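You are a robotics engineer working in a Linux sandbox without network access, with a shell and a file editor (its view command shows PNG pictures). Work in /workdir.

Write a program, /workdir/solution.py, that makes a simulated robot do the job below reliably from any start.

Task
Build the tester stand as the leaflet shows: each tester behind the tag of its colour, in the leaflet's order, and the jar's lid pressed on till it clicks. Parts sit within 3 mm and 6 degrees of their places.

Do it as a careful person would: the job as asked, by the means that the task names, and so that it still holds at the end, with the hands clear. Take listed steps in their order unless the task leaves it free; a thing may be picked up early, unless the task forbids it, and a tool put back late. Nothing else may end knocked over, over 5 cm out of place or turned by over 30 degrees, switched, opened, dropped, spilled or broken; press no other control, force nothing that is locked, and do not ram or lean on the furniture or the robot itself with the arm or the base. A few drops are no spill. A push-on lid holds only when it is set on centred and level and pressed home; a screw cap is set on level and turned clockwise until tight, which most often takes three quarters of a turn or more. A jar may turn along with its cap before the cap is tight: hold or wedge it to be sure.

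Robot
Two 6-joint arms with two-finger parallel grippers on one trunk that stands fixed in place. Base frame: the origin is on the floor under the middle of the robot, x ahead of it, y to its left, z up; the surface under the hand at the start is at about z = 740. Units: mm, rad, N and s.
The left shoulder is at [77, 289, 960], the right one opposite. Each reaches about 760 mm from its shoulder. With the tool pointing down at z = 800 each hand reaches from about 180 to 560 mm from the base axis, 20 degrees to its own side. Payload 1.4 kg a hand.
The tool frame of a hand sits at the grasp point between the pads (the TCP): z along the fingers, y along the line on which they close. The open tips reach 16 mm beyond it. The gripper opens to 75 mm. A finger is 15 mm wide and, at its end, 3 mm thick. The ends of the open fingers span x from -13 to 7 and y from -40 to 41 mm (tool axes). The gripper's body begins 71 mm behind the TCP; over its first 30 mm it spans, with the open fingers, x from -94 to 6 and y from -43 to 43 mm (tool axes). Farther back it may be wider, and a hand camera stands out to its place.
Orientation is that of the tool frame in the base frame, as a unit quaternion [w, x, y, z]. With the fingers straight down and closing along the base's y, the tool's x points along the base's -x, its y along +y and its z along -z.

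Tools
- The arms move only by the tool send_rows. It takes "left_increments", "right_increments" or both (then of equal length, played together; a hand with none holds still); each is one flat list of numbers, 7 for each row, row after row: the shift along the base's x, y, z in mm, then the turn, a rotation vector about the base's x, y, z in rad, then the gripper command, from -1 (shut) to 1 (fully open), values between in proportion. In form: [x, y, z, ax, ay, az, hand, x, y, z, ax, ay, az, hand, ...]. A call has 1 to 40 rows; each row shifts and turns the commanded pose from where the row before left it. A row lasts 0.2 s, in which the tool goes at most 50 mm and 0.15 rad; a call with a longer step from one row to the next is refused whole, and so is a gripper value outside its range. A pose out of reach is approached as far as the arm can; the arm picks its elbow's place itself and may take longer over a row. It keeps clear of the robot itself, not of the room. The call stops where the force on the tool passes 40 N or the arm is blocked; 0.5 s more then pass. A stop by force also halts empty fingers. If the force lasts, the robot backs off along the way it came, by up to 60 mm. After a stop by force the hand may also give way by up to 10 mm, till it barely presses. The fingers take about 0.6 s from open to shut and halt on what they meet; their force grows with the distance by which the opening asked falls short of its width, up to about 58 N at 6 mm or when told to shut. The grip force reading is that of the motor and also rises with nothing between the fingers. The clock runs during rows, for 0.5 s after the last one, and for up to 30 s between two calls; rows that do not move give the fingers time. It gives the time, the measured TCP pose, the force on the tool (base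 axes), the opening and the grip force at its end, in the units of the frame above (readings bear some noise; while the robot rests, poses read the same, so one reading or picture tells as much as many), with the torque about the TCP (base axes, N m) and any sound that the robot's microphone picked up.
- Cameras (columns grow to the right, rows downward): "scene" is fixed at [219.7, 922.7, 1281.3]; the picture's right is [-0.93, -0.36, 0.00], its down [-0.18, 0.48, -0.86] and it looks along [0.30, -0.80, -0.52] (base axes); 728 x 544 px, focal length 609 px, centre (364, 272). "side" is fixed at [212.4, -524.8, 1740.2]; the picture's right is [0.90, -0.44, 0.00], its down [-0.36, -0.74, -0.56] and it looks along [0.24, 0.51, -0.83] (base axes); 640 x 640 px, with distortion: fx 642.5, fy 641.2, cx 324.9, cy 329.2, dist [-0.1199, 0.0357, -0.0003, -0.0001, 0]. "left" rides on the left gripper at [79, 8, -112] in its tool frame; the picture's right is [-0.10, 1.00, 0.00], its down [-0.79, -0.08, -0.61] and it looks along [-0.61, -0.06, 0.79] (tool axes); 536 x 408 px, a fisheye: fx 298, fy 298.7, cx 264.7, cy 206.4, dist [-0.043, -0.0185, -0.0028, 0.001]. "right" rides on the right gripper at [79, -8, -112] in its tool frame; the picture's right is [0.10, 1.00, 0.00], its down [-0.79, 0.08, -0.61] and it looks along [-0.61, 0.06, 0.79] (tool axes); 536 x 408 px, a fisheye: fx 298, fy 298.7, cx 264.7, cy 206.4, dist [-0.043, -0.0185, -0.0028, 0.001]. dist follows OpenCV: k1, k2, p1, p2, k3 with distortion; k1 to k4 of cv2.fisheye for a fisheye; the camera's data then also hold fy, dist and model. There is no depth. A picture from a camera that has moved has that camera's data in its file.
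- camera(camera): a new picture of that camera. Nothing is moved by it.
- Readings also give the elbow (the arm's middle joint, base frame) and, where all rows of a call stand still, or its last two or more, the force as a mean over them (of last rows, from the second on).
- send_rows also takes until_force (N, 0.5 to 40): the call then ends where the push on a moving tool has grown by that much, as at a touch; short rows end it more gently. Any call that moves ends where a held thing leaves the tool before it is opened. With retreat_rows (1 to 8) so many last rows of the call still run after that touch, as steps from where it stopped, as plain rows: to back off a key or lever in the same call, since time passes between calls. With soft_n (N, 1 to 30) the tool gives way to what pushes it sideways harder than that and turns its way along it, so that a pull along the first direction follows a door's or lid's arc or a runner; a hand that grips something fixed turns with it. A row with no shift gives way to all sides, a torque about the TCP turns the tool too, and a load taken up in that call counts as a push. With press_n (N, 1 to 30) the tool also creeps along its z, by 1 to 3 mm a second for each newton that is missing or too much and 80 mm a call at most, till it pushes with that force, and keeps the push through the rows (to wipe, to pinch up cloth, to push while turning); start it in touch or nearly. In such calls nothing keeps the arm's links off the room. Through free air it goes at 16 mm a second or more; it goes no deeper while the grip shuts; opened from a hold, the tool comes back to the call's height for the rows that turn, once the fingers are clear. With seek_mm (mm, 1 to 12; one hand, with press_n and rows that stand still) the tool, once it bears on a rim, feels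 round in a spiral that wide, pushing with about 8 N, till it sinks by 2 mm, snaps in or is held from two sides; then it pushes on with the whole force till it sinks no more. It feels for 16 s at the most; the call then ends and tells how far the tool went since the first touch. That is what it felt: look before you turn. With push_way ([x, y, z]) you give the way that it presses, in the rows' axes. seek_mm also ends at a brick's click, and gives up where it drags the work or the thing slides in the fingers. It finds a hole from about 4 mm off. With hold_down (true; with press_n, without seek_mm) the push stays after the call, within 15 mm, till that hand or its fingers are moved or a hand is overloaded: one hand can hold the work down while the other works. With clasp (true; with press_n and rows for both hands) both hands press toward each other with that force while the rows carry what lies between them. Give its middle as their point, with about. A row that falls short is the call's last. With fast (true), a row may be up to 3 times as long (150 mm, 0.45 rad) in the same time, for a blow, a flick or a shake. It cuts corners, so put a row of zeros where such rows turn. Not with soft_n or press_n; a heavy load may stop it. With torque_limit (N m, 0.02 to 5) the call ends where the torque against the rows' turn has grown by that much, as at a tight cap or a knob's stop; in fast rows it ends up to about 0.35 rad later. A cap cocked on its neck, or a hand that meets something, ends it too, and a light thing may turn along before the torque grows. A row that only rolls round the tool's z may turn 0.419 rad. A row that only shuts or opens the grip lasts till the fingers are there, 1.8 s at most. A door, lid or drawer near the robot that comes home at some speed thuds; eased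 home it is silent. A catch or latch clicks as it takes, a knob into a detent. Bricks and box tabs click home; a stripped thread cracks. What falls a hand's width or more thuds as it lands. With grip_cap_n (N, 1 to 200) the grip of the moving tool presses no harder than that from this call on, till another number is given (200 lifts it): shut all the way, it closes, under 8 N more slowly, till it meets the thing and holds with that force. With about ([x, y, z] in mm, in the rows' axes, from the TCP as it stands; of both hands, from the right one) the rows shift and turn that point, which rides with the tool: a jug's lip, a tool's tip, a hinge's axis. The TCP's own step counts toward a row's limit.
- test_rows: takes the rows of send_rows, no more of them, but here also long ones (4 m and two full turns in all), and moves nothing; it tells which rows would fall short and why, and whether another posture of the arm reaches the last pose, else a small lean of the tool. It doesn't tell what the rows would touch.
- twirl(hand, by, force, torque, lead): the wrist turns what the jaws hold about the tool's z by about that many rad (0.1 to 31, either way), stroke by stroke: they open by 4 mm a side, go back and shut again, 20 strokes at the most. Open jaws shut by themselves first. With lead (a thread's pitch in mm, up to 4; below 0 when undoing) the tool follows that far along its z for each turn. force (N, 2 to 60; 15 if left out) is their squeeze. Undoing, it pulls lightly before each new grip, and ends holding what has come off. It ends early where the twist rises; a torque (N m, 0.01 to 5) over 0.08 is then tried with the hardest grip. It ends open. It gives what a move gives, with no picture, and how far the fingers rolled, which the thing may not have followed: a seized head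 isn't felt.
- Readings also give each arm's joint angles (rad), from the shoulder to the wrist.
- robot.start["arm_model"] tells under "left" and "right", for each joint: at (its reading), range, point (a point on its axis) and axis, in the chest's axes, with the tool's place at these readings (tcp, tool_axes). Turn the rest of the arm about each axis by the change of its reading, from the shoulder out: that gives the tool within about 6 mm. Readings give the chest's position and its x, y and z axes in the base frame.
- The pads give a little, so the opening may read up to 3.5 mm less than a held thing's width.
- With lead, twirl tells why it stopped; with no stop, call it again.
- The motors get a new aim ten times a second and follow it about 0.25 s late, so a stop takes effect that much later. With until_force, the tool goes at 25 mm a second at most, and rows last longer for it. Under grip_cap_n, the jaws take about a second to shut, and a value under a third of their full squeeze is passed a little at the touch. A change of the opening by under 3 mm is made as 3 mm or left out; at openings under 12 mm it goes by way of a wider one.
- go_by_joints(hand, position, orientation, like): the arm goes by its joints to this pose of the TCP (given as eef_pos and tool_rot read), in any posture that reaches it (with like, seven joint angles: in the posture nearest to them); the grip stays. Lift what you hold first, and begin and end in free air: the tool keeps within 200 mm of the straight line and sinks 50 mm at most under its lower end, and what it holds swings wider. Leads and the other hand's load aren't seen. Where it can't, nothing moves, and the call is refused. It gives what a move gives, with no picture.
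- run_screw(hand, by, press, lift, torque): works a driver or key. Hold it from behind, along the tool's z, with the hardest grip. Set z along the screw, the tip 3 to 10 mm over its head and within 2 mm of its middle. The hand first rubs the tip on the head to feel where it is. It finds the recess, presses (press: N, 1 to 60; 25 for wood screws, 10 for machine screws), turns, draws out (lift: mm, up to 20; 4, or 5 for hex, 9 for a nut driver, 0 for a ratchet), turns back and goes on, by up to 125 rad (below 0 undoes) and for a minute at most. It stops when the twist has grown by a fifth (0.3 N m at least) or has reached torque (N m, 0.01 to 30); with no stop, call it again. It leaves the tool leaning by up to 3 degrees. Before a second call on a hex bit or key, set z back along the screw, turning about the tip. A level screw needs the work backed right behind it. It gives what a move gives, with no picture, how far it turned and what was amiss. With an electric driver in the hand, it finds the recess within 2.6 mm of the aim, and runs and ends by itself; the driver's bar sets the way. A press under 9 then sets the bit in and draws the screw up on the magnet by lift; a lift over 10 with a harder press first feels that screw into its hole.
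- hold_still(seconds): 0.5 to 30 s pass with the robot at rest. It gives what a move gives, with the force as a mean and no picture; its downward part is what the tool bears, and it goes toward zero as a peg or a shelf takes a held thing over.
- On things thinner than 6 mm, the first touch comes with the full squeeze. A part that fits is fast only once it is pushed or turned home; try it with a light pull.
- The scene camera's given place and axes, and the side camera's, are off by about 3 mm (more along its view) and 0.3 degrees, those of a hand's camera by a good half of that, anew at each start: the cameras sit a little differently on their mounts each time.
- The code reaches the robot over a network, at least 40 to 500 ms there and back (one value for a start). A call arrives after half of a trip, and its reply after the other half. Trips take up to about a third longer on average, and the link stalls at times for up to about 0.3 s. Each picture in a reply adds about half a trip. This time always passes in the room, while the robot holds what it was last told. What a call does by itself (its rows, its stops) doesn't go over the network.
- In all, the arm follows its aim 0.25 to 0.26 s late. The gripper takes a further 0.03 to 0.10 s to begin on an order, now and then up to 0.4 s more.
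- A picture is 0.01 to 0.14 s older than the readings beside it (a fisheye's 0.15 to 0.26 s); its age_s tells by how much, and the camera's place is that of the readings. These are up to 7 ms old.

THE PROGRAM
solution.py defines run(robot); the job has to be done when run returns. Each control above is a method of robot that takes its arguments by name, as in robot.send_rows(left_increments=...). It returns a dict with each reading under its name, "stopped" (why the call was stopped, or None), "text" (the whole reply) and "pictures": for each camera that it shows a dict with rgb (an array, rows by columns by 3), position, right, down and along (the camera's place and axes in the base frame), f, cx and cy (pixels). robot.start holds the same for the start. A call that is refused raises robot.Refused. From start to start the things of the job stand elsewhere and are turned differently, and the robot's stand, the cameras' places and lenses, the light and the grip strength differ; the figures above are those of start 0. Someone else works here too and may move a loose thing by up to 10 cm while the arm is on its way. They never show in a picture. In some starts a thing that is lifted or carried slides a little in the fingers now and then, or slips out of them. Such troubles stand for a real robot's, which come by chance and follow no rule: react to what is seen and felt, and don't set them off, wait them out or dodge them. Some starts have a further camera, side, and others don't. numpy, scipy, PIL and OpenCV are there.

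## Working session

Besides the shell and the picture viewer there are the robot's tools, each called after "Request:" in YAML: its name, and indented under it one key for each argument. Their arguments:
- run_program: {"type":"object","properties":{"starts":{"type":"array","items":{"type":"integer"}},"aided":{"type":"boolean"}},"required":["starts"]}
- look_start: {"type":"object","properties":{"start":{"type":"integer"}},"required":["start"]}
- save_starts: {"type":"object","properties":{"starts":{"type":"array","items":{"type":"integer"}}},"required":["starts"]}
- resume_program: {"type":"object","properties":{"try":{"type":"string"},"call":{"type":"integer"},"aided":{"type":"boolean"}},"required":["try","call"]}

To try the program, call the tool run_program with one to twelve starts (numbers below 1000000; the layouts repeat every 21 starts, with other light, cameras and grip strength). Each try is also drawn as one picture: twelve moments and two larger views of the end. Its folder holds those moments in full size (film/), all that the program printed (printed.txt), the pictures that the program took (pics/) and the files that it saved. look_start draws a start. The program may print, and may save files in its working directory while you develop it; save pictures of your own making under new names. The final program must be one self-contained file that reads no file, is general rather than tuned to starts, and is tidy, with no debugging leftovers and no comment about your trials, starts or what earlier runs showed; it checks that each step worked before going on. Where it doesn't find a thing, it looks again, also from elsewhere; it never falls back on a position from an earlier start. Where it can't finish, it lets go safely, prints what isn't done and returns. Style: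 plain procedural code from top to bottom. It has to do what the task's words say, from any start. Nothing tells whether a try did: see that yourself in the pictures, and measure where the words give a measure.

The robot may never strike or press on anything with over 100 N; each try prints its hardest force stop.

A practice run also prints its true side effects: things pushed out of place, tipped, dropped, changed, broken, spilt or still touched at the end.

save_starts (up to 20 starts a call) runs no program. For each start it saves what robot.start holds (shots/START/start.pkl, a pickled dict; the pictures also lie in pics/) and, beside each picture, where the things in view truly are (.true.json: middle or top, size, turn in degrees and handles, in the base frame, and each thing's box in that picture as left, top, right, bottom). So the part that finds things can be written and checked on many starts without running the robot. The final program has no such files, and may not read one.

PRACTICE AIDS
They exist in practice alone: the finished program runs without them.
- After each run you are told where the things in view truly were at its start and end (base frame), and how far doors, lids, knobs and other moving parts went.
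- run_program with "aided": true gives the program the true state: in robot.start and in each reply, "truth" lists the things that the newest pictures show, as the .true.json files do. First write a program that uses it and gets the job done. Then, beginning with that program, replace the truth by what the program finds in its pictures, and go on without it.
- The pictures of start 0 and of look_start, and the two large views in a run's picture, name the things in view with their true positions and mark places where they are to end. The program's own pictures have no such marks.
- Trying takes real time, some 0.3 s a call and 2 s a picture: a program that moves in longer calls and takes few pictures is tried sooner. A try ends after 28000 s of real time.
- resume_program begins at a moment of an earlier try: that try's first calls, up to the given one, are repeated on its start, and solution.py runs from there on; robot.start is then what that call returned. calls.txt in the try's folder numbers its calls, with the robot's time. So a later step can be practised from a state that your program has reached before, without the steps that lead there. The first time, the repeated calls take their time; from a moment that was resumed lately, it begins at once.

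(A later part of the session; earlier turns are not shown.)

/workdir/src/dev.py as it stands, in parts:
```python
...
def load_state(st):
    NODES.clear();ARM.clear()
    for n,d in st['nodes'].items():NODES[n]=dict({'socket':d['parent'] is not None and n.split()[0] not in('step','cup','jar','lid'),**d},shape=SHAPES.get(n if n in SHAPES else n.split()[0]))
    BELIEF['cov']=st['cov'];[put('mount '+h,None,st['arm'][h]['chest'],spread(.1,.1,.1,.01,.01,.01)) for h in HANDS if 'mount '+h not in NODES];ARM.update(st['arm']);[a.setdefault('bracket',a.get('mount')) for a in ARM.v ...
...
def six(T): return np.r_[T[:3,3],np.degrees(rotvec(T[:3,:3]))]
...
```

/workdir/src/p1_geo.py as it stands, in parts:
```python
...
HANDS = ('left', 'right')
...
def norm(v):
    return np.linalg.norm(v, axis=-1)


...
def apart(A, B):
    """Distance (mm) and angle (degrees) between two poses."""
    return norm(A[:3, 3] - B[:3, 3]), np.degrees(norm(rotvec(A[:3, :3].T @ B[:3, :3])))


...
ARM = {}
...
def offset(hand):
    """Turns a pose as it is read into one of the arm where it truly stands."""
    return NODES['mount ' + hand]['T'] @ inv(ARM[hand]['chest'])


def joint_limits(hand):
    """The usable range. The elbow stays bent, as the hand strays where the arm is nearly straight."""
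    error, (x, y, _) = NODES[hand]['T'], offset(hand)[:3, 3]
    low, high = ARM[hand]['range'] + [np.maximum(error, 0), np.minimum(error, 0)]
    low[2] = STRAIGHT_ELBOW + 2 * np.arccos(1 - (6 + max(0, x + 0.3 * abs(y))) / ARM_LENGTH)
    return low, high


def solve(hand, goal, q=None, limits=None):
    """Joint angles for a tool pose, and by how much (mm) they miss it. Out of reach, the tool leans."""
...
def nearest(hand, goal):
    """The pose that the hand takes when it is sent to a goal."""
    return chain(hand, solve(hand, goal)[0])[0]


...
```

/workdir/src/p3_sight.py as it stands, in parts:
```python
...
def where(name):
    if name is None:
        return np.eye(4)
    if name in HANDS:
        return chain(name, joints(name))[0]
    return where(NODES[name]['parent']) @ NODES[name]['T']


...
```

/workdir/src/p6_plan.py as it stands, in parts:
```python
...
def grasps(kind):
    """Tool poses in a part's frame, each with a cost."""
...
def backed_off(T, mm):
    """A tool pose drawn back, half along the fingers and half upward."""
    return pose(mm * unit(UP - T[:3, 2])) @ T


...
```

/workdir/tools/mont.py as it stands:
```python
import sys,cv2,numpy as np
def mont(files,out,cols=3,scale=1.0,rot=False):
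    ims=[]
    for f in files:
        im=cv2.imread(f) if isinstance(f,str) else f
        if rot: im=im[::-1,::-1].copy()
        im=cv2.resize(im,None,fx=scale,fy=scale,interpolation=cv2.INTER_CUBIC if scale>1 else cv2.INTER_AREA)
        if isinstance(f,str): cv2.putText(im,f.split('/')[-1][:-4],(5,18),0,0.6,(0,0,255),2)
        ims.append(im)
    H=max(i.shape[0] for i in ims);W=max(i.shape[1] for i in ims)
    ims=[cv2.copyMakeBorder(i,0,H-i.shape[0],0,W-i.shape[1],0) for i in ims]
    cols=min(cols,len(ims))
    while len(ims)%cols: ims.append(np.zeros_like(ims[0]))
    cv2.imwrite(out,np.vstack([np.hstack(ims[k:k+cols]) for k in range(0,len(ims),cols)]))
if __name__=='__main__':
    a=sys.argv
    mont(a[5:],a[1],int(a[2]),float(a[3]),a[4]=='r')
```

```bash
cd /workdir && cat src/p7_hand.py src/p9_job.py src/dev.py dev/r5.py dev/r6.py
```

```text
# ---------------------------------------------------------------- handling

def park(hand):
    side = 1 if hand == 'left' else -1
    goal = shift(330, 420 * side, 1000) @ pointing(0, 0)
    if apart(where(hand), goal)[0] > 60:
        travel(hand, goal)


def view_merit(hand, T, points, busy, slant):
    """How well a hand at T sees points past the balls of the busy arm; slant is the cost of a flat view."""
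    q, miss = solve(hand, T)
    if miss > 1 or slack(hand, q) < 0.1:
        return -10.0
    balls, C = arm_balls(hand, q), T @ NODES['camera ' + hand]['T']
    room = min(gap(balls, obstacles(), 40), ball_gap(balls, busy) - 25)
    rays, ranges, centres = unit(points - C[:3, 3]), norm(points - C[:3, 3]), busy[:, :3] - C[:3, 3]
    along = rays @ centres.T
    hidden = ((norm(centres) ** 2 - along ** 2 < busy[:, 3] ** 2) & (along < ranges[:, None] - 10)).any(1)
    fingers = [(SHAPES['finger +'], T @ shift(y=37)), (SHAPES['finger -'], T @ shift(y=-37)), (SHAPES['palm'], T)]
    hidden |= cast(obstacles() + fingers, C[:3, 3], rays)[0] < ranges - 10
    hidden |= (abs(rays @ C[:3, 0]) > 0.68) | (abs(rays @ C[:3, 1]) > 0.58)
    return 1 - hidden.mean() - ranges.mean() / 700 - slant * (1 + rays[:, 2].mean()) + min(room - 35, 0) / 15


def watch(hand, points, busy_poses=(), stay=0.12, slant=0.0):
    """Puts a free hand where its camera sees points, clear of the other hand's poses."""
    worker, middle = other(hand), points.mean(0)
    postures = [solve(worker, T)[0] for T in busy_poses] or [joints(worker)]
    busy = np.vstack([arm_balls(worker, q, load=False) for q in postures])
    options = [(view_merit(hand, where(hand), points, busy, slant) + stay, None)]
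    for off, tilt, far in itertools.product(range(-60, 61, 20), (0, 15, 30, 45), (220, 280, 350, 430)):
        T = pointing(bearing(hand, middle) + off, tilt)
        T[:3, 3] = middle - apply(T, NODES['camera ' + hand]['T'][:3, 3] + far * unit([-0.27, 0, 1]))
        options.append((view_merit(hand, T, points, busy, slant), T))
    score, T = max(options, key=lambda option: option[0])
    log('watch', hand, round(score, 2), None if T is None else six(T))
    if T is not None:
        travel(hand, T)
    if ARM[hand]['opening'] < 70:
        set_fingers(hand, 75)


def grip(hand, name, grasp, opening, width, hover=18, squeeze=200):
    """Closes the fingers on a thing; grasp is the tool's pose in the thing's frame."""
    travel(hand, backed_off(where(name) @ grasp, hover + 25))
    if turn_if_reversed(expect(hand, name), name):
        raise Trouble(f'the {name} lies the other way round')
    if abs(ARM[hand]['opening'] - opening) > 2:
        set_fingers(hand, opening)
    glide(hand, backed_off(where(name) @ grasp, hover))
    expect(hand, name)
    settle(hand, backed_off(where(name) @ grasp, hover))
    glide(hand, where(name) @ grasp, 6)
    settle(hand, where(name) @ grasp, 3.5, 2)
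    set_fingers(hand, 0, grip_cap_n=squeeze)
    log('shut', six(inv(where(name) @ grasp) @ where(hand)), ARM[hand]['opening'])
    ARM[hand]['hold'] = ARM[hand]['opening']
    if not max(1.0, width - 4) < ARM[hand]['hold'] < width + 2:
        let_go(hand, opening)
        loosen(name, on_surface(4, 3))
        raise Trouble(f'the fingers missed the {name}')


def let_go(hand, opening):
    set_fingers(hand, opening)
    glide(hand, backed_off(where(hand), 50), 8)


def squared(name, grasp):
    """Notes that the fingers have centred and squared a part."""
    A = twist(grasp)
    loosen(name, A @ spread(0.5, 1, 0.5, 3, 1, 2) @ A.T)
    H, E = np.zeros((3, len(BELIEF['cov']))), NODES[name]['T'] @ grasp
    H[:, NODES[name]['states']] = twist(inv(grasp))[[1, 3, 5]]
    constrain(H, -np.r_[E[1, 3], rotvec(E[:3, :3])[[0, 2]]], [0.4, 0.012, 0.03])


HOVER = dict(side=30, step=22, board=30, tag=22, tester=28, cup=35, jar=30, lid=18)


def pick(hand, name):
    kind = kind_of(name)
    score, grasp, at_pick, at_place = choose_grasp(hand, name)
    log('PICK', name, np.array([score, at_pick, at_place]), grasp[:3, 3], np.degrees(np.arccos(-grasp[2, 2])).round())
    askew = solve(hand, shift(z=10) @ where(name) @ grasp)[1] > 5
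    grip(hand, name, grasp, WIDTH[kind] + 9, WIDTH[kind], HOVER[kind], 10 if askew else 200)
    hang(name, hand)
    glide(hand, shift(z=ENTRY[kind][3] + 14) @ where(hand), 5)
    if askew:
        set_fingers(hand, 0, grip_cap_n=200)
    squared(name, grasp)


def unsteady_frame(degrees):
    """The sides have play in their slots, and the whole frame can lean with them."""
    mode = np.zeros(len(BELIEF['cov']))
    for name in FRAME:
        if NODES[name]['parent'] == 'plinth':
            mode[NODES[name]['states']] = sway(name), 0, 0, 0, kind_of(name) == 'side', 0
            loosen(name, spread(0.1, 0.05, 0.02, 0.02, 0.2 * (kind_of(name) == 'side'), 0.02))
    BELIEF['cov'] += np.outer(mode, mode) * np.radians(degrees) ** 2


def note_seated(name):
    """Puts a part in its seat, with the play that it has there."""
    wobble = dict(tag=2.0, tester=1.5, cup=1.0, jar=1.0).get(kind_of(name), 0.2)
    put(name, BASES[name], inv(where(BASES[name])) @ seat_of(name),
        spread(0.4, 0.3, 0.1, wobble, 0.3 + wobble / 2, 0.3), True)


def tool_for(name, W):
    return W @ turn(z=ROBOT['spin']) @ inv(NODES[name]['T'])


def play(hand, name, keys):
    """Leads a held part through keys: rows, pose, force and the point it acts at (seat's axes)."""
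    seat, poses, forces, points = seat_of(name), [], [], []
    last = (where(name) @ turn(z=-ROBOT['spin']), np.zeros(3), np.array(keys[0][3], float))
    for rows, W, force, point in keys:
        for f in np.arange(1, rows + 1) / rows:
            poses.append(blend(last[0], W, f))
            forces.append(seat[:3, :3] @ (last[1] + f * (force - last[1])))
            points.append(apply(poses[-1], last[2] + f * (point - last[2])))
        last = W, np.array(force, float), np.array(point, float)
    path = joint_path(hand, [tool_for(name, W) for W in poses])
    return drive(hand, path, [spring(hand, *row) for row in zip(path, forces, points)])


def seat_error(name):
    return inv(seat_of(name)) @ where(name) @ turn(z=-ROBOT['spin'])


def proud(name):
    """How far (mm) the highest part of a thing's foot is above its seat."""
    form = NODES[name]['shape']
    foot = form['skin'][form['skin'][:, 2] < form['low'][2] + 0.1]
    return apply(seat_error(name), foot)[:, 2].max() - form['low'][2]


def circling(name):
    """Keys that work a part home. The frame follows it, so the circles are as wide as its play."""
    play_x = frame_play(name) + 2 * (name in FRAME[2:])
    return [(2 + int(play_x / 4), seat_of(name) @ shift(x=play_x * np.cos(a)),
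             (2.5 * np.cos(a), 2 * np.sin(a), -3), (0, 0, 0)) for a in np.radians(np.arange(180, 720, 90))]


def aim(hand, name, height):
    """Brings a held part just over its seat, by the pictures of both hands."""
    glide(hand, tool_for(name, entry_pose(name, height + 1)), 6)
    pics = [look(hand, name, SHIFTS), look(other(hand), name)]
    if all('plinth' in pic['astray'] for pic in pics):
        NODES['plinth']['lost'] = True
        raise Trouble('the stand is not where it was')
    settle(hand, tool_for(name, entry_pose(name, height)), 0.8)
    log('aimed', six(inv(entry_pose(name, height)) @ where(name) @ turn(z=-ROBOT['spin'])))


def press_lid(hand):
    """Presses the lid on, harder each time, and returns whether it has clicked."""
    for force in (10, 18, 26, 33):
        if ROBOT['clicked']:
            break
        level = seat_of('lid') @ shift(z=seat_error('lid')[2, 3]), -force * UP, (0, 0, 0)
        play(hand, 'lid', [(6, *level), (4, *level)])
        log('press', force, six(seat_error('lid')), ROBOT['reply'][hand + '_contact_force'])
    return ROBOT['clicked']


def feel_in(hand, name):
    """Sets the leading corner down, draws it against the rim, then rights the part and presses it."""
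    corner, _, inset, depth = ENTRY[kind_of(name)]
    lead, bias = np.r_[corner, 0], -2.0 * np.r_[np.sign(inset), 0]
    home = seat_of(name), -3 * UP, (0, 0, 0)
    rim = depth - 10 * (name == 'board')
    keys = [(4, entry_pose(name, depth - 2), (0, 0, 0), lead), (2, entry_pose(name, rim - 2), -2.0 * UP, lead)]
    if kind_of(name) == 'tag':
        give = pose(where('plinth')[:3, 0] * frame_play(BASES[name]))
        keys += [(4, entry_pose(name, rim - 3, 1, (1, 0)), (0, 2, -2), lead),
                 (3, entry_pose(name, rim - 4, (0.4, 1), (1, 0)), (0, 1, -2), lead),
                 (6, give @ entry_pose(name, rim - 4, (0.3, 1), 0), (3.5, 0.5, -1.5), lead),
                 (5, give @ entry_pose(name, depth / 3, 0, 0), (2, 0, -2.5), 0.5 * lead)]
    else:
        keys += [(5, entry_pose(name, rim - 3, 1, 0), bias - 2.0 * UP, lead),
                 (6, entry_pose(name, depth / 3, 0, 0), 0.5 * bias - 2.5 * UP, 0.5 * lead)]
    play(hand, name, keys + [(3, *home)])
    log('pressed', six(seat_error(name)), proud(name).round(1))
    if name == 'lid':
        return press_lid(hand)
    if proud(name) > 1 and (kind_of(name) != 'tag' or abs(seat_error(name)[1, 3]) < 4):
        play(hand, name, [(1, *home), *circling(name), (3, *home)])
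        log('wiggled', six(seat_error(name)), proud(name).round(1))
    return proud(name) < 3.5


def insert(hand, name):
    depth, skin_points = ENTRY[kind_of(name)][3], NODES[name]['shape']['skin']
    ROBOT['spin'] = placing(hand, name, inv(NODES[name]['T']))[1]
    hover, ROBOT['clicked'] = entry_pose(name, depth + 6), False
    watch(other(hand), apply(hover, skin_points[skin_points[:, 2] < 20]),
          [tool_for(name, shift(z=z) @ hover) for z in (-depth, 40)])
    above = tool_for(name, shift(z=25) @ hover)
    travel(hand, above if solve(hand, above)[1] < 1 else shift(z=-13) @ above)
    loosen(name, spread(0.5, 0.5, 0.5, 0.5, 0.5, 0.5))
    look(hand, name, SHIFTS)
    for _ in range(3):
        aim(hand, name, depth + 5)
        checkpoint(name + ' aim')
        if feel_in(hand, name):
            play(hand, name, [(4, ideal_seat(name) @ shift(z=seat_error(name)[2, 3]), -0.5 * UP, (0, 0, 0))])
            return
        set_fingers(hand, 0)
        glide(hand, shift(z=depth + 6 - seat_error(name)[2, 3]) @ where(hand), 5)
        unsteady_frame(2)
        loosen(name, spread(0.5, 0.5, 0.5, 0.5, 0.5, 0.5))
    raise Trouble(f'the {name} does not go in')


def sits(hand, name):
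    """Whether the pictures show a part in its seat. A doubt has to hold from a second place."""
    for again in (False, True):
        if again:
            watch(hand, apply(seat_of(name), NODES[name]['shape']['skin']), stay=-1, slant=0.5)
        note_seated(name)
        unsteady_frame(2)
        shares = look(other(hand), name)['share'][name], look(hand, name, SHIFTS)['share'][name]
        log('DONE', name, six(seat_error(name)), 'lean', np.degrees(frame_lean()).round(1), true_error(name))
        if max(shares) > 0.58 and norm(seat_error(name)[:2, 3]) < 3 and proud(name) < 2.8:
            return True
    NODES[name]['lost'] = max(shares) <= 0.58
    return False


def release(hand, name):
    set_fingers(hand, 0)
    log('relaxed', six(seat_error(name)))
    note_seated(name)
    let_go(hand, WIDTH[kind_of(name)] + 9)
    if not sits(hand, name):
        raise Trouble(f'the {name} does not sit in its place')


# ----------------------------------------------------------------- the job

def build(hand, name):
    """Puts one part in its place, starting again from wherever a trouble leaves it."""
    for _ in range(6):
        try:
            find_lost(BASES[name], name)
            if not held(hand):
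                pick(hand, name)
            insert(hand, name)
            release(hand, name)
            return
        except Trouble as why:
            log('TROUBLE', why)
            last = why
    raise last


def survey():
    for name in [name for name, node in NODES.items() if node['lost']]:
        find(name)


# ---------------------------------------------------------------- dev only
import pickle,time,os,json
np.set_printoptions(precision=2,suppress=True,linewidth=200)
DEV=dict(calls=0,pics=0,t0=time.time())
class Link:
    def __init__(s,robot): s.r=robot;s.start=robot.start;s.Refused=robot.Refused
    def __getattr__(s,k):
        def f(**kw):
            DEV['calls']+=1;r=getattr(s.r,k)(**kw)
            if 'truth' in r:DEV['truth']=r['truth']
            if k!='camera' and (r.get('stopped') or 'short' in r['text']):log('!!',r['stopped'],[l for l in r['text'].split('\n') if 'short' in l])
            if k!='camera':[log('KEY',x,r[x]) for x in r if not any(w in x for w in('left','right','chest')) and x not in('t','stopped','text','pictures','truth','stops so far')]
            if k=='camera' and 'heard' in r:log('SOUND',r['heard'])
            return r
        return f
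def log(*a):
    with open('log.txt','a') as f:print('[%d %ds]'%(DEV['calls'],time.time()-DEV['t0']),*a,file=f)
def overlay(pic,names=None,k=1.5):
    it=scenery();s=edge_samples(pic,names or things(),it);d,q=find_edges(pic,s,2)
    im=cv2.resize(pic['rgb'][...,::-1],None,fx=k,fy=k,interpolation=cv2.INTER_CUBIC);im=np.clip(im*1.2,0,255).astype(np.uint8)
    for u,dd,qq in zip(s['pixel'],d,q):
        cv2.circle(im,tuple(np.round(((u+.5)*k-.5)*16).astype(int)),10,(0,255,0) if qq>0 and abs(dd)<1 else (0,0,255),-1,cv2.LINE_AA,4)
    return np.ascontiguousarray(im[::-1,::-1]) if pic.get('model')=='fisheye' else im
def state():
    return dict(nodes={n:{k:v for k,v in d.items() if k!='shape'} for n,d in NODES.items()},cov=BELIEF['cov'],arm=ARM,robot={k:v for k,v in ROBOT.items() if k not in('link','reply')},calls=DEV['calls'])
def load_state(st):
    NODES.clear();ARM.clear()
    for n,d in st['nodes'].items():NODES[n]=dict({'socket':d['parent'] is not None and n.split()[0] not in('step','cup','jar','lid'),**d},shape=SHAPES.get(n if n in SHAPES else n.split()[0]))
    BELIEF['cov']=st['cov'];[put('mount '+h,None,st['arm'][h]['chest'],spread(.1,.1,.1,.01,.01,.01)) for h in HANDS if 'mount '+h not in NODES];ARM.update(st['arm']);[a.setdefault('bracket',a.get('mount')) for a in ARM.values()];ROBOT.update(st['robot']);DEV['calls']=st['calls']
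def checkpoint(tag):
    pickle.dump(state(),open('ck_%s.pkl'%tag.replace(' ','_'),'wb'));log('== checkpoint',tag,'call',DEV['calls'])
_look=look
def look(camera,*wanted,**kw):
    before=pickle.dumps(state());t=time.process_time();pic=_look(camera,*wanted,**kw)
    pickle.dump(dict(before=pickle.loads(before),after=state(),pic={k:v for k,v in pic.items() if isinstance(k,str)},wanted=wanted,truth=DEV.get('truth')),open('look_%04d.pkl'%DEV['calls'],'wb'))
    log('look',camera,{str(k):round(float(v),2) for k,v in pic['share'].items()},'%.1fs'%(time.process_time()-t))
    return pic
def six(T): return np.r_[T[:3,3],np.degrees(rotvec(T[:3,:3]))]
def from_truth(tr):
    P=lambda t:shift(*t['centre'][:2],t['foot_top_z'][0])@turn(z=t['yaw'])
    g=lambda n:[P(t) for t in tr if n in t['name']]
    declare_things()
    for n,T in (('plinth',g('plinth')[0]),('left tray',g('name board')[0]@shift(z=-8)),('right tray',g('red tester')[0]@shift(z=-8))):
        put(n,None,T,on_surface(1,1));NODES[n]['lost']=False
    for n,T in zip(('step 1','step 2'),sorted(g('wooden'),key=lambda T:T[0,3])):
        par='left tray' if T[2,3]>743 else None;put(n,par,inv(where(par))@T,on_surface(1,1));NODES[n]['lost']=False
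def true_error(name):
    tr=DEV.get('truth') or [];P=lambda t:shift(*t['centre'][:2],t['foot_top_z'][0])@turn(z=t['yaw'])
    pl=[P(t) for t in tr if 'plinth' in t['name']]
    if not pl:return None
    c=[(norm(np.array(t['centre'])[:2]-where(name)[:2,3])+abs(t['foot_top_z'][0]-where(name)[2,3]),k) for k,t in enumerate(tr) if all(w in t['name'] or w.isdigit() for w in name.split())]
    if not c:return None
    t=tr[min(c)[1]];return six(inv(pl[0]@inv(where('plinth'))@ideal_seat(name))@P(t))[[0,1,2,5]],t['tilt']
_send=send
def send(hand,commands,grips=None,**kw):
    a=ARM[hand];q0=a['read'].copy();r=_send(hand,commands,grips,**kw)
    with open('sends.pkl','ab') as f:pickle.dump(dict(call=DEV['calls'],hand=hand,q0=q0,cmd=np.array(commands),q1=a['read'].copy(),held=held(hand),by=sys._getframe(2).f_code.co_name,force=ROBOT['reply'][hand+'_contact_force']),f)
    return r
import sys
def resume(robot,path):
    ROBOT['link']=Link(robot);load_state(pickle.load(open('/workdir/runs/'+path,'rb')));ROBOT['reply']=robot.start
def report():
    tr=DEV['start truth'] or [];P=lambda t:shift(*t['centre'][:2],t['foot_top_z'][0])@turn(z=t['yaw'])
    o=[]
    for n,key,T in (('plinth','plinth',np.eye(4)),('left tray','name board',shift(z=8)),('right tray','red tester',shift(z=8)),('step 1','wooden',np.eye(4)),('step 2','wooden',np.eye(4))):
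        c=[apart(where(n)@T,P(t)) for t in tr if key in t['name']]
        o.append(n[:2]+(' %d/%d'%min(c) if c and not NODES[n]['lost'] else ' --'))
    for n in ('cup','jar','lid'):o.append('%s %s %s'%(n,(NODES[n]['parent'] or 'T')[0],'--' if NODES[n]['lost'] else NODES[n]['T'][:2,3].round().astype(int).tolist()))
    log('FOUND',' | '.join(o))
def run(robot):
    DEV['start truth']=robot.start.get('truth')
    connect(Link(robot));declare_things()
    try:
        survey();report();checkpoint('found')
        bring_plinth();checkpoint('dragged')
        for name,hand,_,_ in build_order():
            build(hand,name);checkpoint(name)
        for hand in HANDS:park(hand)
        log('ALL DONE');print('all done',DEV['calls'])
    except Trouble as e:log('GAVE UP',e);print('gave up',e)
    except Exception:
        import traceback;log('CRASH',traceback.format_exc());print('crash')
def run(robot):
    resume(robot,'020_start10/ck_board.pkl')
    try:
        for name,hand,_,_ in build_order()[5:]:
            build(hand,name);checkpoint(name)
    except Trouble as e:log('GAVE UP',e)
```

```bash
cd /workdir && cat src/p8_drag.py; cat b.sh lg.sh tools/ed.py; ls tools runs | head -100
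```

```text
# ----------------------------------------------- bringing the plinth in reach
# The plinth is too heavy to lift. A hand pinches the wall beside a slot and
# slides it; value iteration over x, y and yaw chooses the strokes.

GRID_LOW, GRID_STEP, GRID_SIZE = np.array([245, -130, -180.0]), np.array([15, 15, 10.0]), (27, 32, 36)
HANDLES = [np.array([x, y, 26.5]) for x in (-107.1, 107.1) for y in (-18, 76)]
STAGES = (25, 50, 75, 100, 125, 150)
FRICTION = dict(force=15.5, radius=135.0)


def cell(states):
    index = np.round((states - GRID_LOW) / GRID_STEP).astype(int)
    return np.ravel_multi_index(index.T, GRID_SIZE, ('clip', 'clip', 'wrap'))


def turned(states, x, y):
    """The points at x and y on plinths that stand at x, y and yaw."""
    c, s = np.cos(np.radians(states[:, 2])), np.sin(np.radians(states[:, 2]))
    return states[:, :2] + np.c_[c * x - s * y, s * x + c * y]


def crowding(states):
    """What it costs for the plinth to come near other things or the table's edge."""
    free, origin = np.ones((500, 500), np.uint8), np.array([0, -400])
    free[:, :60], free[:, 358:] = 0, 0
    for name in things():
        if name != 'plinth' and NODES[name]['parent'] is None:
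            outline = (apply(where(name), NODES[name]['shape']['skin'])[:, :2] - origin) / 2
            cv2.fillConvexPoly(free, cv2.convexHull(outline.astype(np.int32)), 0)
    field = 2 * (cv2.distanceTransform(free, cv2.DIST_L2, 5) - cv2.distanceTransform(1 - free, cv2.DIST_L2, 5))
    room = np.full(len(states), 60.0)
    for f, side in itertools.product(np.linspace(-1, 1, 15), (-1, 1)):
        for x, y in ((115 * f, 95 * side), (115 * side, 95 * f)):
            column, row = np.clip((turned(states, x, y) - origin) / 2, 0, 499).astype(int).T
            room = np.minimum(room, field[row, column])
    return (np.maximum(48 - room, 0) / 26) ** 3


def misplacement(states):
    """What it costs for the plinth to be off the spot between the trays where both hands reach it."""
    y = np.clip(np.mean([where(tray)[1, 3] for tray in STOCK]) - 10, 30, 145)
    off = np.c_[states[:, :2] - (412 - y / 9, y), wrap(states[:, 2] + 45)]
    return ((off / (15, 35, 11)) ** 4).sum(1)


def plinth_state():
    return np.array([[*where('plinth')[:2, 3], yaw_of(where('plinth'))]])


def can_pinch(states, handle):
    """A rough test of reach, for each hand and each way round."""
    at, answers = turned(states, *handle[:2]), []
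    for hand, flip in itertools.product(HANDS, (90, -90)):
        out, heading = at - ARM[hand]['base'][:2], np.radians(states[:, 2] + flip)
        way = np.c_[np.cos(heading), np.sin(heading)]
        ahead = (way * unit(out)).sum(1)
        wrist = np.where(ahead > 0.3, -50, 45)[:, None] * way
        answers.append((ahead > -0.25) & (abs(norm(out + wrist) - 355) < 150)
                       & (at[:, 0] + np.minimum(wrist, -85 * way)[:, 0] > 225))
    return np.array(answers)


def slide(handle, way, length):
    """The plinth's motion, in its own frame, when a handle is drawn along a line.

    Gives x, y and yaw for every 5 mm, and the force that this takes.
    """
    state, course, forces = np.zeros((1, 3)), [], []
    for _ in range(length // 5):
        lever = (turned(state, -handle[1], handle[0]) - state[:, :2])[0] / FRICTION['radius']
        move = np.linalg.solve(np.eye(2) + np.outer(lever, lever), way)
        state = state + 5 * np.r_[move, np.degrees(lever @ move / FRICTION['radius'])]
        course.append(state[0])
        forces.append(FRICTION['force'] * move / np.sqrt(move @ way))
    return np.array(course), np.array(forces)


STROKES = [(k, np.array([np.cos(a), np.sin(a)]), length) for k in range(len(HANDLES))
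           for a in np.radians(range(0, 360, 20)) for length in STAGES]


def stroke_ends(states):
    """For each stroke, its handle and the states in which it ends."""
    for k, way, length in STROKES:
        if length == STAGES[0]:
            course = slide(HANDLES[k], way, STAGES[-1])[0]
        x, y, yaw = course[length // 5 - 1]
        yield k, length, np.c_[turned(states, x, y), states[:, 2] + yaw]


def stroke_table(states, crowd, reach):
    """For each stroke from each state: its cost and the cell in which it ends."""
    costs, ends = [], []
    for k, length, end in stroke_ends(states):
        if length == STAGES[0]:
            cost, able = np.ones(len(states)), reach[k][:, cell(states)]
        end = cell(end)
        cost, able = cost + 0.08 + 0.4 * crowd[end], able & reach[k][:, end]
        costs.append(np.where(able.any(0), cost, 1e6).astype(np.float32))
        ends.append(end.astype(np.int32))
    return np.array(costs), np.array(ends)


def plan_strokes():
    """The strokes that are worth making from where the plinth stands, best first."""
    grid = GRID_LOW + GRID_STEP * np.indices(GRID_SIZE).reshape(3, -1).T
    crowd, reach = crowding(grid), [can_pinch(grid, handle) for handle in HANDLES]
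    costs, ends = stroke_table(grid, crowd, reach)
    value = (misplacement(grid) + crowd).astype(np.float32)
    for _ in range(14):
        onward = (costs + value[ends]).min(0)
        value = np.minimum(value, onward)
    costs, ends = stroke_table(plinth_state(), crowd, reach)
    states = np.vstack([plinth_state()] + [end for _, _, end in stroke_ends(plinth_state())])
    staying = misplacement(states) + crowding(states)
    total = costs[:, 0] + np.minimum(onward[ends[:, 0]], staying[1:])
    worth = min(staying[0] - 0.5, total.min() + 10)
    return [STROKES[k] for k in np.argsort(total) if total[k] < worth]


def stroke_poses(handle, way, length):
    """The plinth's poses along a stroke, and the forces on it."""
    W, (course, forces) = where('plinth'), slide(handle, way, length)
    return [W] + [W @ shift(x, y) @ turn(z=yaw) for x, y, yaw in course], forces @ W[:3, :2].T


def choose_pinch(handle, poses):
    options, items = [], obstacles('plinth')
    for hand, heading, tilt in itertools.product(HANDS, (90, -90), (0, 15, 30, 40)):
        grasp = pose(handle) @ pointing(heading, tilt)
        worst = min(merit(hand, W @ grasp, 21, items) for W in poses[::5])
        options.append((worst - tilt / 30, worst, hand, grasp))
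    return max(options, key=lambda option: option[0])[1:]


def drag(hand, grasp, poses, forces):
    grip(hand, 'plinth', grasp, 21, 16)
    moved = where(hand) @ inv(poses[0] @ grasp)
    path = joint_path(hand, [moved @ W @ grasp for W in poses[:1] * 3 + poses[2::2] + poses[-1:] * 3])
    forces = [0.4 * forces[0], 0.8 * forces[0], forces[0], *forces[1::2], 0.8 * forces[-1], 0.4 * forces[-1], 0 * UP]
    hang('plinth', hand)
    drive(hand, path, [spring(hand, q, force) for q, force in zip(path, forces)])
    set_fingers(hand, 0)
    W = where('plinth')
    put('plinth', None, shift(*W[:2, 3], TABLE) @ turn(z=yaw_of(W)), on_surface(8, 5))
    let_go(hand, 21)
    expect(hand, 'plinth')
    start, goal, end = ((W @ grasp)[:3, 3] for W in (poses[0], poses[-1], where('plinth')))
    FRICTION['force'] = np.clip(FRICTION['force'] + 0.1 * (goal - end) @ unit(goal - start), 11, 22)
    log('friction', FRICTION['force'])


def stroke():
    """Makes the best stroke that a hand can reach; returns whether there was one."""
    for k, way, length in plan_strokes():
        poses, forces = stroke_poses(HANDLES[k], way, length)
        worst, hand, grasp = choose_pinch(HANDLES[k], poses)
        if worst > 1:
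            log('STROKE', hand, k, length, six(poses[0])[[0, 1, 5]], six(poses[-1])[[0, 1, 5]])
            park(other(hand))
            drag(hand, grasp, poses, forces)
            return True
    return False


def bring_plinth():
    for _ in range(20):
        try:
            find_lost('plinth')
            if not stroke():
                break
        except Trouble as why:
            log('TROUBLE', why)
    find_lost('plinth')
    if misplacement(plinth_state())[0] > 100:
        raise Trouble('the plinth could not be brought within reach')
#!/bin/sh
cat src/p[0-9]*.py src/dev.py "$@" > solution.py && python -c "import ast;ast.parse(open('solution.py').read())"
#!/bin/sh
# lg.sh RUN[_startN] PATTERN-to-drop [from-call]
grep -hEv "KEYS|${2:-checkpoint}" runs/$1/log.txt | sed -E "s/  +/ /g; s/\[ /[/g; s/ \]/]/g; s/array//; s/[{}']//g; s/ [0-9.]+s$//; s/^\[([0-9]+) [0-9]+s\]/\1/; s/([0-9]\.[0-9])[0-9]+/\1/g" | awk -v f=${3:-0} '$1>=f' | cut -c1-150
def sub(f,a,b):
    f='/workdir/src/'+f;s=open(f).read();assert s.count(a)==1,(f,a,s.count(a));open(f,'w').write(s.replace(a,b))
def cut(f,a,b,new):
    f='/workdir/src/'+f;s=open(f).read();i=s.index(a);j=s.index(b,i) if b else len(s);open(f,'w').write(s[:i]+new+s[j:])
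runs:
002_start1
004_start0
005_start0
006_start0
006_start1
007_start1
007_start13
007_start4
008_start1
009_start1
010_start1
011_start0
012_start9
013_start9
014_start9
015_start0
015_start1
015_start2
015_start4
016_start4
017_start10
018_start10
019_start10
020_start10
020_start5
021_start10
022_start0
022_start1
022_start11
022_start12
022_start2
022_start3
022_start4
022_start5
022_start6
022_start7
022_start8
022_start9
023_start3
024_start3

tools:
ba0.py
ba1.py
colcal.py
dimfit.py
ed.py
fr.py
kin.py
kin2.py
kin3.py
kin4.py
lag.py
lay.py
lib.py
mont.py
plot.py
rect0.py
rect1.py
relook.py
st.py
survey.py
survey2.py
t1.py
t10.py
t11.py
t12.py
t13.py
t14.py
t15.py
t16.py
t17.py
t18.py
t19.py
t2.py
t20.py
t21.py
t22.py
t23.py
t24.py
t25.py
t3.py
t30.py
t31.py
t32.py
t33.py
t4.py
t5.py
t6.py
t7.py
t8.py
t9.py
te.py
ts.py
vf.py
vl.py
vr.py
```

```bash
cd /workdir && cp -r src bak/src_d && ./lg.sh 022_start2 "look|checkpoint|watch" 150 | head -40; echo; ./lg.sh 022_start0 "look|checkpoint|watch" 184 | head -30; cat tools/lib.py tools/t25.py tools/t32.py tools/t33.py | head -120
```

```text
153 DONE side 2 [0.1 0.1 0.0 -0. 0.0 0.0] lean 0.1 (([-0.4, 0.5, -0. , -0.]), 0)
153 PICK step 1 [7.4 5.4 9.6] [0. 0. 19.] 15.0
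155 guess step 1 [503. 499. -83.] 0.7 339 495
155 guess step 1 [504. 499. 96.] 0.3 342 493
162 shut [-0.6 0.1 -0.3 -0.1 0.1 0.0] 47.2
172 aimed [10.1 6.1 9.2 1.2 -2.4 0.0]
173 pressed [12.5 6.4 26.7 2.6 -2.4 -0.2] 32.4
174 wiggled [17.6 7.0 28.6 2.2 -3.4 0.0] 36.1
182 aimed [12.1 6.3 8.3 1.4 -2.8 0.1]
183 pressed [11.7 5.2 23.4 2.3 -2.5 0.1] 29.2
184 wiggled [16.6 6.5 25.1 2.0 -3.1 0.1] 31.8
192 aimed [8.8 5.6 8.0 1.6 -2.0 0.0]
193 pressed [14.6 5.1 23.0 2.0 -3.3 0.1] 30.2
194 wiggled [16.4 5.1 22.8 1.3 -2.9 0.0] 29.0
196 TROUBLE the step 1 does not go in
204 aimed [-13.6 -6.1 -16.2 -1.6 3.1 0.0]
205 pressed [-20.8 -9.9 -7.0 -1.5 5.0 0.0] 3.1
206 wiggled [-16.5 -8.4 -7.0 -2.0 4.3 -0.3] 2.1
208 relaxed [-17.2 -7.3 -7.2 -1.3 3.0 0.0]
212 DONE step 1 [-0.0 0. 0. 0. -0. -0.] lean 4.5 (([-22.7, -34.5, -30. , 8.]), 43)
216 DONE step 1 [-0.0 0. 0. 0. -0. -0.] lean 4.5 (([-22.7, -34.5, -30. , 8.]), 43)
216 TROUBLE the step 1 does not sit in its place
217 guess step 1 [259. 162. 55.] 0.1 80 135
217 guess step 1 [259. 249. -49.] 0.3 88 138
217 guess step 1 [256. 236. -30.] 0.4 82 134
217 guess step 1 [259. 249. 135.] 0.1 83 131
217 guess step 1 [262. 281. -2.] 0.4 137 156
217 guess step 1 [330. 280. 55.] 0.2 87 142
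218 guess step 1 [490. 213. 126.] 0.3 173 218
218 guess step 1 [473. 241. 125.] 0.2 183 223
218 guess step 1 [346. 35. 70.] -1.0 11 156
218 guess step 1 [449. 43. 135.] 0.1 24 178
218 guess step 1 [330. 35. -120.] -1.0 53 158
220 guess step 1 [480. 74. 170.] 0.0 69 308
220 guess step 1 [267. 241. 135.] -1.0 4 295
220 guess step 1 [488. 74. -15.] 0.0 94 302
222 guess step 1 [452. 46. 135.] 0.1 59 224
222 guess step 1 [404. 22. -75.] 0.2 60 225
222 guess step 1 [452. 54. -45.] 0.1 47 230
222 guess step 1 [436. 12. 89.] 0.4 71 226

184 DONE step 2 [-0.0 0.2 0.0 -0.0 0.0 -0.1] lean 0.0 (([-1.1, -0.2, 0. , -0.]), 0)
184 PICK board [-14.0 -14.6 4.2] [0. 0. 48.] 8.0
184 TROUBLE a pose is out of reach
184 PICK board [-14.0 -14.6 4.2] [0. 0. 48.] 8.0
184 TROUBLE a pose is out of reach
184 PICK board [-14.0 -14.6 4.2] [0. 0. 48.] 8.0
184 TROUBLE a pose is out of reach
184 PICK board [-14.0 -14.6 4.2] [0. 0. 48.] 8.0
184 TROUBLE a pose is out of reach
184 PICK board [-14.0 -14.6 4.2] [0. 0. 48.] 8.0
184 TROUBLE a pose is out of reach
184 PICK board [-14.0 -14.6 4.2] [0. 0. 48.] 8.0
184 TROUBLE a pose is out of reach
184 GAVE UP a pose is out of reach
import sys,glob,os
sys.path[:0]=['/workdir/tools']
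_src=''.join(open(f).read() for f in sorted(glob.glob('/workdir/src/p[0-9]*.py')))+open('/workdir/src/dev.py').read()
exec(compile(_src,'all','exec'))
from mont import mont
def log(*a): print(*a)
def truth(s):
    T={}
    for f in glob.glob(f'/workdir/shots/{s}/pics/*.true.json'):
        for t in json.load(open(f))['things']: T[(t['name'],tuple(t['centre']))]=t
    return [t for k,t in sorted(T.items())]
class Fake:
    def __init__(s,n): s.start=pickle.load(open(f'/workdir/shots/{n}/start.pkl','rb'))
    def camera(s,camera): return dict(pictures={camera:s.start['pictures'][camera]})
def begin(n,tr=True):
    NODES.clear();ARM.clear();BELIEF['cov']=np.zeros((0,0));connect(Fake(n))
    if tr:from_truth(truth(n))
def draw(eye,at,f=500,size=(420,340),balls=None):
    eye,at=np.array(eye,float),np.array(at,float);z=unit(at-eye);x=unit(np.cross(z,UP));C=pose(eye,np.c_[x,np.cross(z,x),z])
    pic=dict(f=f,cx=size[0]/2,cy=size[1]/2);uv=np.stack(np.meshgrid(np.arange(size[0]),np.arange(size[1])),-1).reshape(-1,2)
    im=cast(list(scenery().values()),eye,sight_line(pic,uv)@C[:3,:3].T)[1].reshape(size[1],size[0],3)[...,::-1].astype(np.uint8).copy()
    for b in ([] if balls is None else balls):
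        P=apply(inv(C),b[:3]);cv2.circle(im,tuple(project(pic,P).astype(int)),int(b[3]*f/norm(P)),(0,0,255))
    return im
def worst(balls,skip=()):
    o=[(gap(balls,[(NODES[n]['shape'],where(n))]),n) for n in things() if n not in skip and lineage(n)[-1] not in HANDS]+[(gap(balls,[f]),'furn%d'%k) for k,f in enumerate(FURNITURE)]
    return [(round(float(a),1),n) for a,n in sorted(o)[:3]]
def pose_arm(h,T,op=None):
    ARM[h]['read']=solve(h,T)[0]-NODES[h]['T']
    if op is not None:ARM[h]['opening']=op
exec(open('/workdir/tools/lib.py').read())
for n in (0,2,10,13,18,5):
  for t in (-12,0,12):
    begin(n);NODES['mount left']['T']=shift(x=t)@NODES['mount left']['T'];y=np.clip(np.mean([where(k)[1,3] for k in STOCK])-10,30,145)
    put('plinth',None,shift(412-y/9,y,TABLE)@turn(z=-45),on_surface(1,1))
    for k in FRAME[:4]:put(k,'plinth',PLACES[k],on_surface(1,1))
    t0=time.time();s,g,a,b=choose_grasp('left','board');print(n,t,np.array([s,a,b]),g[:3,3],np.degrees(np.arccos(-g[2,2])).round(),'lean',[apart(nearest('left',T),T) for T in [shift(z=z)@where('board')@g for z in (0,10,55)]+[seat_of('board')@g]].__repr__().count('x') or np.array([apart(nearest('left',T),T)[1] for T in [shift(z=z)@where('board')@g for z in (0,10,55)]+[seat_of('board')@g]]),'%.1fs'%(time.time()-t0))
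exec(open('/workdir/tools/lib.py').read())
import re,collections
load_state(pickle.load(open('runs/024_start3/ck_x.pkl','rb')));D=pickle.load(open('runs/024_start3/body.pkl','rb'))
print(collections.Counter(re.sub(r'[\d.]+','#',t)[:110] for _,_,t in D).most_common(8))
R=[]
for h,B,t in D:
    q=solve(h,offset(h)@B)[0];T,ax,pts=chain(h,q);b=arm_balls(h,q);sg=1 if h=='left' else -1
    nf=len(FINGER_BALLS)*2;nb=len(BODY_BALLS);nc=len(CAMERA_BALLS)
    g=[gap(x,FURNITURE[:1],200) for x in (b[:nf],b[nf:nf+nb],b[nf+nb:nf+nb+nc],b[nf+nb+nc:])]
    R.append((h,'body' in t,'short' in t,g,T[:3,3]*[1,sg,1],pts[4]*[1,sg,1],pts[3]*[1,sg,1],apply(T,[87,8*sg,-119])*[1,sg,1],b*[1,sg,1,1]))
pickle.dump(R,open('/tmp/R.pkl','wb'))
g=np.array([min(r[3]) for r in R]);bad=np.array([r[1] for r in R])
for a in range(-20,90,10):m=(g>=a)&(g<a+10);print(a,m.sum(),bad[m].sum())
for r in [r for r in R if r[1] and min(r[3])>12][:25]:print(r[0][0],np.round(r[3]),'tcp',r[4].round(),'wrist',r[5].round(),'cam',r[7].round())
exec(open('/workdir/tools/lib.py').read())
for run,calls in (('022_start12',[171]),('022_start3',[54,57,126,131]),('022_start7',[65,68]),('022_start8',[74,79]),('021_start10',[365,438])):
    load_state(pickle.load(open(sorted(glob.glob(f'runs/{run}/ck_*.pkl'))[0],'rb')));f=open(f'runs/{run}/sends.pkl','rb')
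    while True:
        try:d=pickle.load(f)
        except EOFError:break
        if d['call'] in calls:
            h=d['hand'];sg=1 if h=='left' else -1;NODES['mount '+h]['T']=ARM[h]['chest'];q=d['q1'];T,ax,pts=chain(h,q);b=arm_balls(h,q,40,False)
            nf=len(FINGER_BALLS)*2;nb=len(BODY_BALLS);nc=len(CAMERA_BALLS)
            g=[gap(x,FURNITURE[:1],200) for x in (b[:nf],b[nf:nf+nb],b[nf+nb:nf+nb+nc],b[nf+nb+nc:])]
            print(run,d['call'],h[0],d['by'],np.round(g),'q',q.round(2),'tcp',T[:3,3].round(),'wrist',pts[4].round(),'cam',apply(T,[87,8*sg,-119]).round())
R=pickle.load(open('/tmp/R.pkl','rb'))
for r in [r for r in R if r[1] and min(r[3])<=12][:30]:print(r[0][0],np.round(r[3]),'tcp',r[4].round(),'wrist',r[5].round(),'cam',r[7].round())
```

```bash
cd /workdir && grep -h '!!' runs/022_*/log.txt | cut -c1-330 | head -40; cat tools/vl.py tools/te.py tools/ts.py
```

```text
[171 396s] !! None ["left hand out of reach, approached as far as the arm can: row 12 (row 12: the arm would meet the robot's body; short by 4.0 mm and 0.017 rad)"]
[54 261s] !! None ["right hand out of reach, approached as far as the arm can: row 12 (row 12: the arm would meet the robot's body; short by 8.0 mm and 0.017 rad)"]
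[57 263s] !! None ["right hand out of reach, approached as far as the arm can: row 1 (row 1: the arm would meet the robot's body; short by 11.0 mm and 0.0 rad)"]
[126 406s] !! None ["right hand out of reach, approached as far as the arm can: row 2 (row 2: the arm would meet the robot's body; short by 23.0 mm and 0.052 rad)"]
[127 408s] !! None ["right hand out of reach, approached as far as the arm can: row 1 (row 1: the arm would meet the robot's body; short by 16.0 mm and 0.07 rad)"]
[128 409s] !! None ["right hand out of reach, approached as far as the arm can: row 1 (row 1: the arm would meet the robot's body; short by 17.0 mm and 0.07 rad)"]
[129 410s] !! None ["right hand out of reach, approached as far as the arm can: row 1 (row 1: the arm would meet the robot's body; short by 16.0 mm and 0.07 rad)"]
[130 412s] !! None ["right hand out of reach, approached as far as the arm can: row 1 (row 1: the arm would meet the robot's body; short by 17.0 mm and 0.07 rad)"]
[131 413s] !! None ["right hand out of reach, approached as far as the arm can: row 1 (row 1: the arm would meet the robot's body; short by 16.0 mm and 0.07 rad)"]
[167 459s] !! stopped in row 20 (left hand): the arm was blocked; the commanded pose is now the measured one []
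[65 253s] !! None ["left hand out of reach, approached as far as the arm can: row 14 (row 14: the arm would meet the robot's body; short by 12.0 mm and 0.035 rad)"]
[68 254s] !! None ["left hand out of reach, approached as far as the arm can: row 1 (row 1: the arm would meet the robot's body; short by 6.0 mm and 0.0 rad)"]
[183 473s] !! stopped in row 3 (left hand): the force on the tool passed its limit at 40 N (the readings are from after the stop); the commanded pose is now the measured one []
[74 293s] !! None ["left hand out of reach, approached as far as the arm can: row 18 (row 18: the arm would meet the robot's body; short by 4.0 mm and 0.017 rad)"]
[79 310s] !! None ["left hand out of reach, approached as far as the arm can: row 2 (row 2: the arm would meet the robot's body; short by 28.0 mm and 0.105 rad)"]
# vl.py RUN call[:name[:zoom]] ...  -> viz/v.png ; raw crop beside overlay crop
exec(open('/workdir/tools/lib.py').read())
def getlook(run,call,which='after'):
    d=pickle.load(open(glob.glob(f'/workdir/runs/{run}/look_{int(call):04d}.pkl')[0],'rb'));load_state(d[which]);return d
def crop(pic,name,size=int(os.environ.get("S",420)),zoom=None,names=None):
    C=where(pic['node']);f=NODES[name]['shape'];px=project(pic,apply(inv(C)@where(name),f['skin']));c=(px.min(0)+px.max(0))/2
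    w=zoom or max(50,(px.max(0)-px.min(0)).max()*1.5);k=size/w;o=c-w/2
    M=np.array([[k,0,-k*o[0]],[0,k,-k*o[1]]]);raw=cv2.warpAffine(pic['rgb'][...,::-1],M,(size,size),flags=cv2.INTER_CUBIC)
    raw=(255*(raw/255.)**.8).astype(np.uint8);im=raw.copy()
    s=edge_samples(pic,names or things(),scenery(),2);d,q=find_edges(pic,s,2)
    for u,dd,qq in zip(s['pixel'],d,q):cv2.circle(im,tuple(np.round((u-o)*k*16).astype(int)),16,(0,255,0) if qq>0 and abs(dd)<1 else (0,0,255),-1,cv2.LINE_AA,4)
    if pic.get('model')=='fisheye':raw,im=raw[::-1,::-1],im[::-1,::-1]
    return np.ascontiguousarray(np.vstack([raw,im]))
if __name__=='__main__':
    ims=[]
    for a in sys.argv[2:]:
        a=a.split(':');d=getlook(sys.argv[1],a[0]);name=(a[1] if len(a)>1 and a[1] else d['wanted'][0]).replace('_',' ')
        im=crop(dict(d['pic']),name,zoom=float(a[2]) if len(a)>2 else None);cv2.putText(im,a[0],(4,16),0,.55,(255,255,255));ims.append(im)
    cv2.imwrite('/workdir/viz/v.png',np.hstack(ims))
# te.py RUN name call... : error of the believed pose of a part relative to the plinth (seat's axes), against the truth
exec(open('/workdir/tools/vl.py').read().split("if __name__")[0])
name=sys.argv[2].replace('_',' ')
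for f in sorted(glob.glob(f'/workdir/runs/{sys.argv[1]}/look_*.pkl')):
    c=int(f[-8:-4])
    if not int(sys.argv[3])<=c<=int(sys.argv[4]):continue
    d=getlook(sys.argv[1],c);tr=d['truth'];pl=[t for t in tr if 'plinth' in t['name']];me=[t for t in tr if all(w in t['name'] or w.isdigit() for w in name.split())]
    if not pl or not me:print(c,'-');continue
    P=shift(*pl[0]['centre'][:2],TABLE)@turn(z=pl[0]['yaw']);f=NODES[name]['shape'];mid=apply(inv(where('plinth'))@where(name),(f['low']+f['high'])/2)
    t=min(me,key=lambda t:norm(apply(inv(P),t['centre'])-mid));A=leverage(name)-leverage('plinth');A=np.linalg.inv(twist(where(name)))@A
    print(c,d['pic']['node'][7:],round(d['pic']['share'].get(name,-9),2),'belief-true',(mid-apply(inv(P),t['centre'])).round(1),'sigma',np.sqrt(np.diag(A@BELIEF['cov']@A.T))[:3].round(1),'tilt',t['tilt'],six(inv(seat_of(name))@where(name)).round(1),'base',six(NODES[BASES[name]]['T']@inv(PLACES.get(BASES[name],np.eye(4))))[:3].round(1))
# ts.py RUN from to : sends: command minus final reading (mrad) per joint, and move made
import pickle,sys,glob,numpy as np
np.set_printoptions(precision=0,suppress=True,linewidth=200)
f=open(glob.glob(f'/workdir/runs/{sys.argv[1]}/sends.pkl')[0],'rb')
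while True:
    try:d=pickle.load(f)
    except EOFError:break
    if int(sys.argv[2])<=d['call']<=int(sys.argv[3]):print(d['call'],d['hand'][0],d['by'][:7],len(d['cmd']),'moved',(1000*(d['q1']-d['q0'])).round().astype(int),'cmd-read',(1000*(d['cmd'][-1]-d['q1'])).round().astype(int),'F',np.array(d['force']))
```

```bash
cd /workdir && cat > tools/t34.py <<'E'
exec(open('/workdir/tools/lib.py').read())
for run in ('022_start1','022_start8','022_start9','022_start12','022_start11','022_start0'):
    S={h:[] for h in HANDS};L={h:[] for h in HANDS}
    for f in sorted(glob.glob(f'runs/{run}/ck_*.pkl')):
        st=pickle.load(open(f,'rb'))
        for h in HANDS:S[h].append(st['arm'][h]['sag']);L[h].append(st['arm'][h]['lag'])
    for h in HANDS:print(run[4:],h[0],'sag',(1000*np.min(S[h],0)).round().astype(int),(1000*np.max(S[h],0)).round().astype(int),'lag',(1000*np.median(L[h],0)).round().astype(int))
load_state(pickle.load(open('runs/022_start0/ck_step_2.pkl','rb')))
W=where('board');print(six(W),norm((W[:3,3]-ARM['left']['base'])[:2]),six(offset('left')),joint_limits('left')[0])
for g,c in grasps('board')[:20:2]:
    T=W@g;print(g[:3,3],np.degrees(np.arccos(-g[2,2])).round(),[ (round(solve('left',X)[1]),np.round(apart(nearest('left',X),X),1)) for X in (T,backed_off(T,30),backed_off(T,55))])
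E
python tools/t34.py
```

```text
start1 l sag [ -4 -10  -4  -5  -2  -1] [6 0 7 8 4 8] lag [ 4 15  7  6  8  7]
start1 r sag [-4 -8 -3 -8 -6 -8] [ 2 -1  9  7  3  2] lag [ 4 16  8 11  8  6]
start8 l sag [  0  -7 -47 -50  -2   0] [18 36 21 28 21 20] lag [ 7 19 10  8 23  7]
start8 r sag [ -1 -16  -6 -15  -5  -1] [ 5  2 19  2  3  5] lag [ 4 16  9  8  8  6]
start9 l sag [ -3  -5 -16 -13  -3  -6] [2 6 7 9 4 4] lag [ 3 17  6  7  7  6]
start9 r sag [-2 -9 -4 -9 -3 -1] [4 1 6 4 5 4] lag [ 4 16  8  8  7  7]
start12 l sag [ -6 -12  -6  -3  -7  -4] [ 1  3  7 10  1 14] lag [ 5 14 10  9  7  7]
start12 r sag [  0  -5 -11  -4  -2  -2] [4 4 3 6 5 5] lag [ 3 16  8  8  7  5]
start11 l sag [-2 -7 -3 -6 -4 -3] [4 2 4 4 5 4] lag [ 4 16  8 10  7  6]
start11 r sag [ -4 -11  -2 -10  -7  -4] [ 1  2 14  0  3  1] lag [ 5 15  7 10  9  5]
start0 l sag [  1  -4 -10  -2  -3  -3] [ 2  2 -3  6  4  0] lag [ 4 15  8  9  7  6]
start0 r sag [-1 -4 -4 -2 -4  0] [ 0  1  2  0 -2  1] lag [ 5 15  7  9  8  6]
[577.58 397.61 747.63   0.17   0.2  -86.03] 526.6908980489719 [-12.16   1.46   4.38   0.    -0.01   0.  ] [-2.58 -1.54  0.55 -1.54  0.06 -2.05]
[ 0.  0. 48.] 0.0 [(9, array([0.6, 2.3])), (13, array([0.9, 3.4])), (18, array([1.2, 4.6]))]
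[ 0.  0. 48.] 8.0 [(11, array([0.7, 2.8])), (16, array([1. , 4.1])), (75, array([21.3, 14.7]))]
[ 0.  0. 48.] 20.0 [(17, array([1.1, 4.3])), (81, array([22.6, 15.9])), (70, array([19.4, 13.7]))]
[20.  0. 48.] 4.0 [(9, array([0.6, 2.3])), (14, array([0.9, 3.5])), (77, array([21.6, 15. ]))]
[20.  0. 48.] 13.0 [(11, array([0.7, 2.9])), (16, array([1.1, 4.1])), (72, array([20.1, 14.1]))]
[40.  0. 48.] 0.0 [(9, array([0.6, 2.4])), (14, array([0.9, 3.5])), (19, array([1.2, 4.7]))]
[40.  0. 48.] 8.0 [(9, array([0.6, 2.4])), (14, array([0.9, 3.6])), (76, array([21.1, 14.9]))]
[40.  0. 48.] 20.0 [(12, array([0.8, 3. ])), (17, array([1.1, 4.3])), (68, array([18.7, 13.5]))]
[60.  0. 48.] 4.0 [(10, array([0.6, 2.5])), (14, array([0.9, 3.6])), (19, array([1.3, 4.9]))]
[60.  0. 48.] 13.0 [(9, array([0.6, 2.4])), (14, array([0.9, 3.6])), (76, array([20.7, 14.9]))]
```

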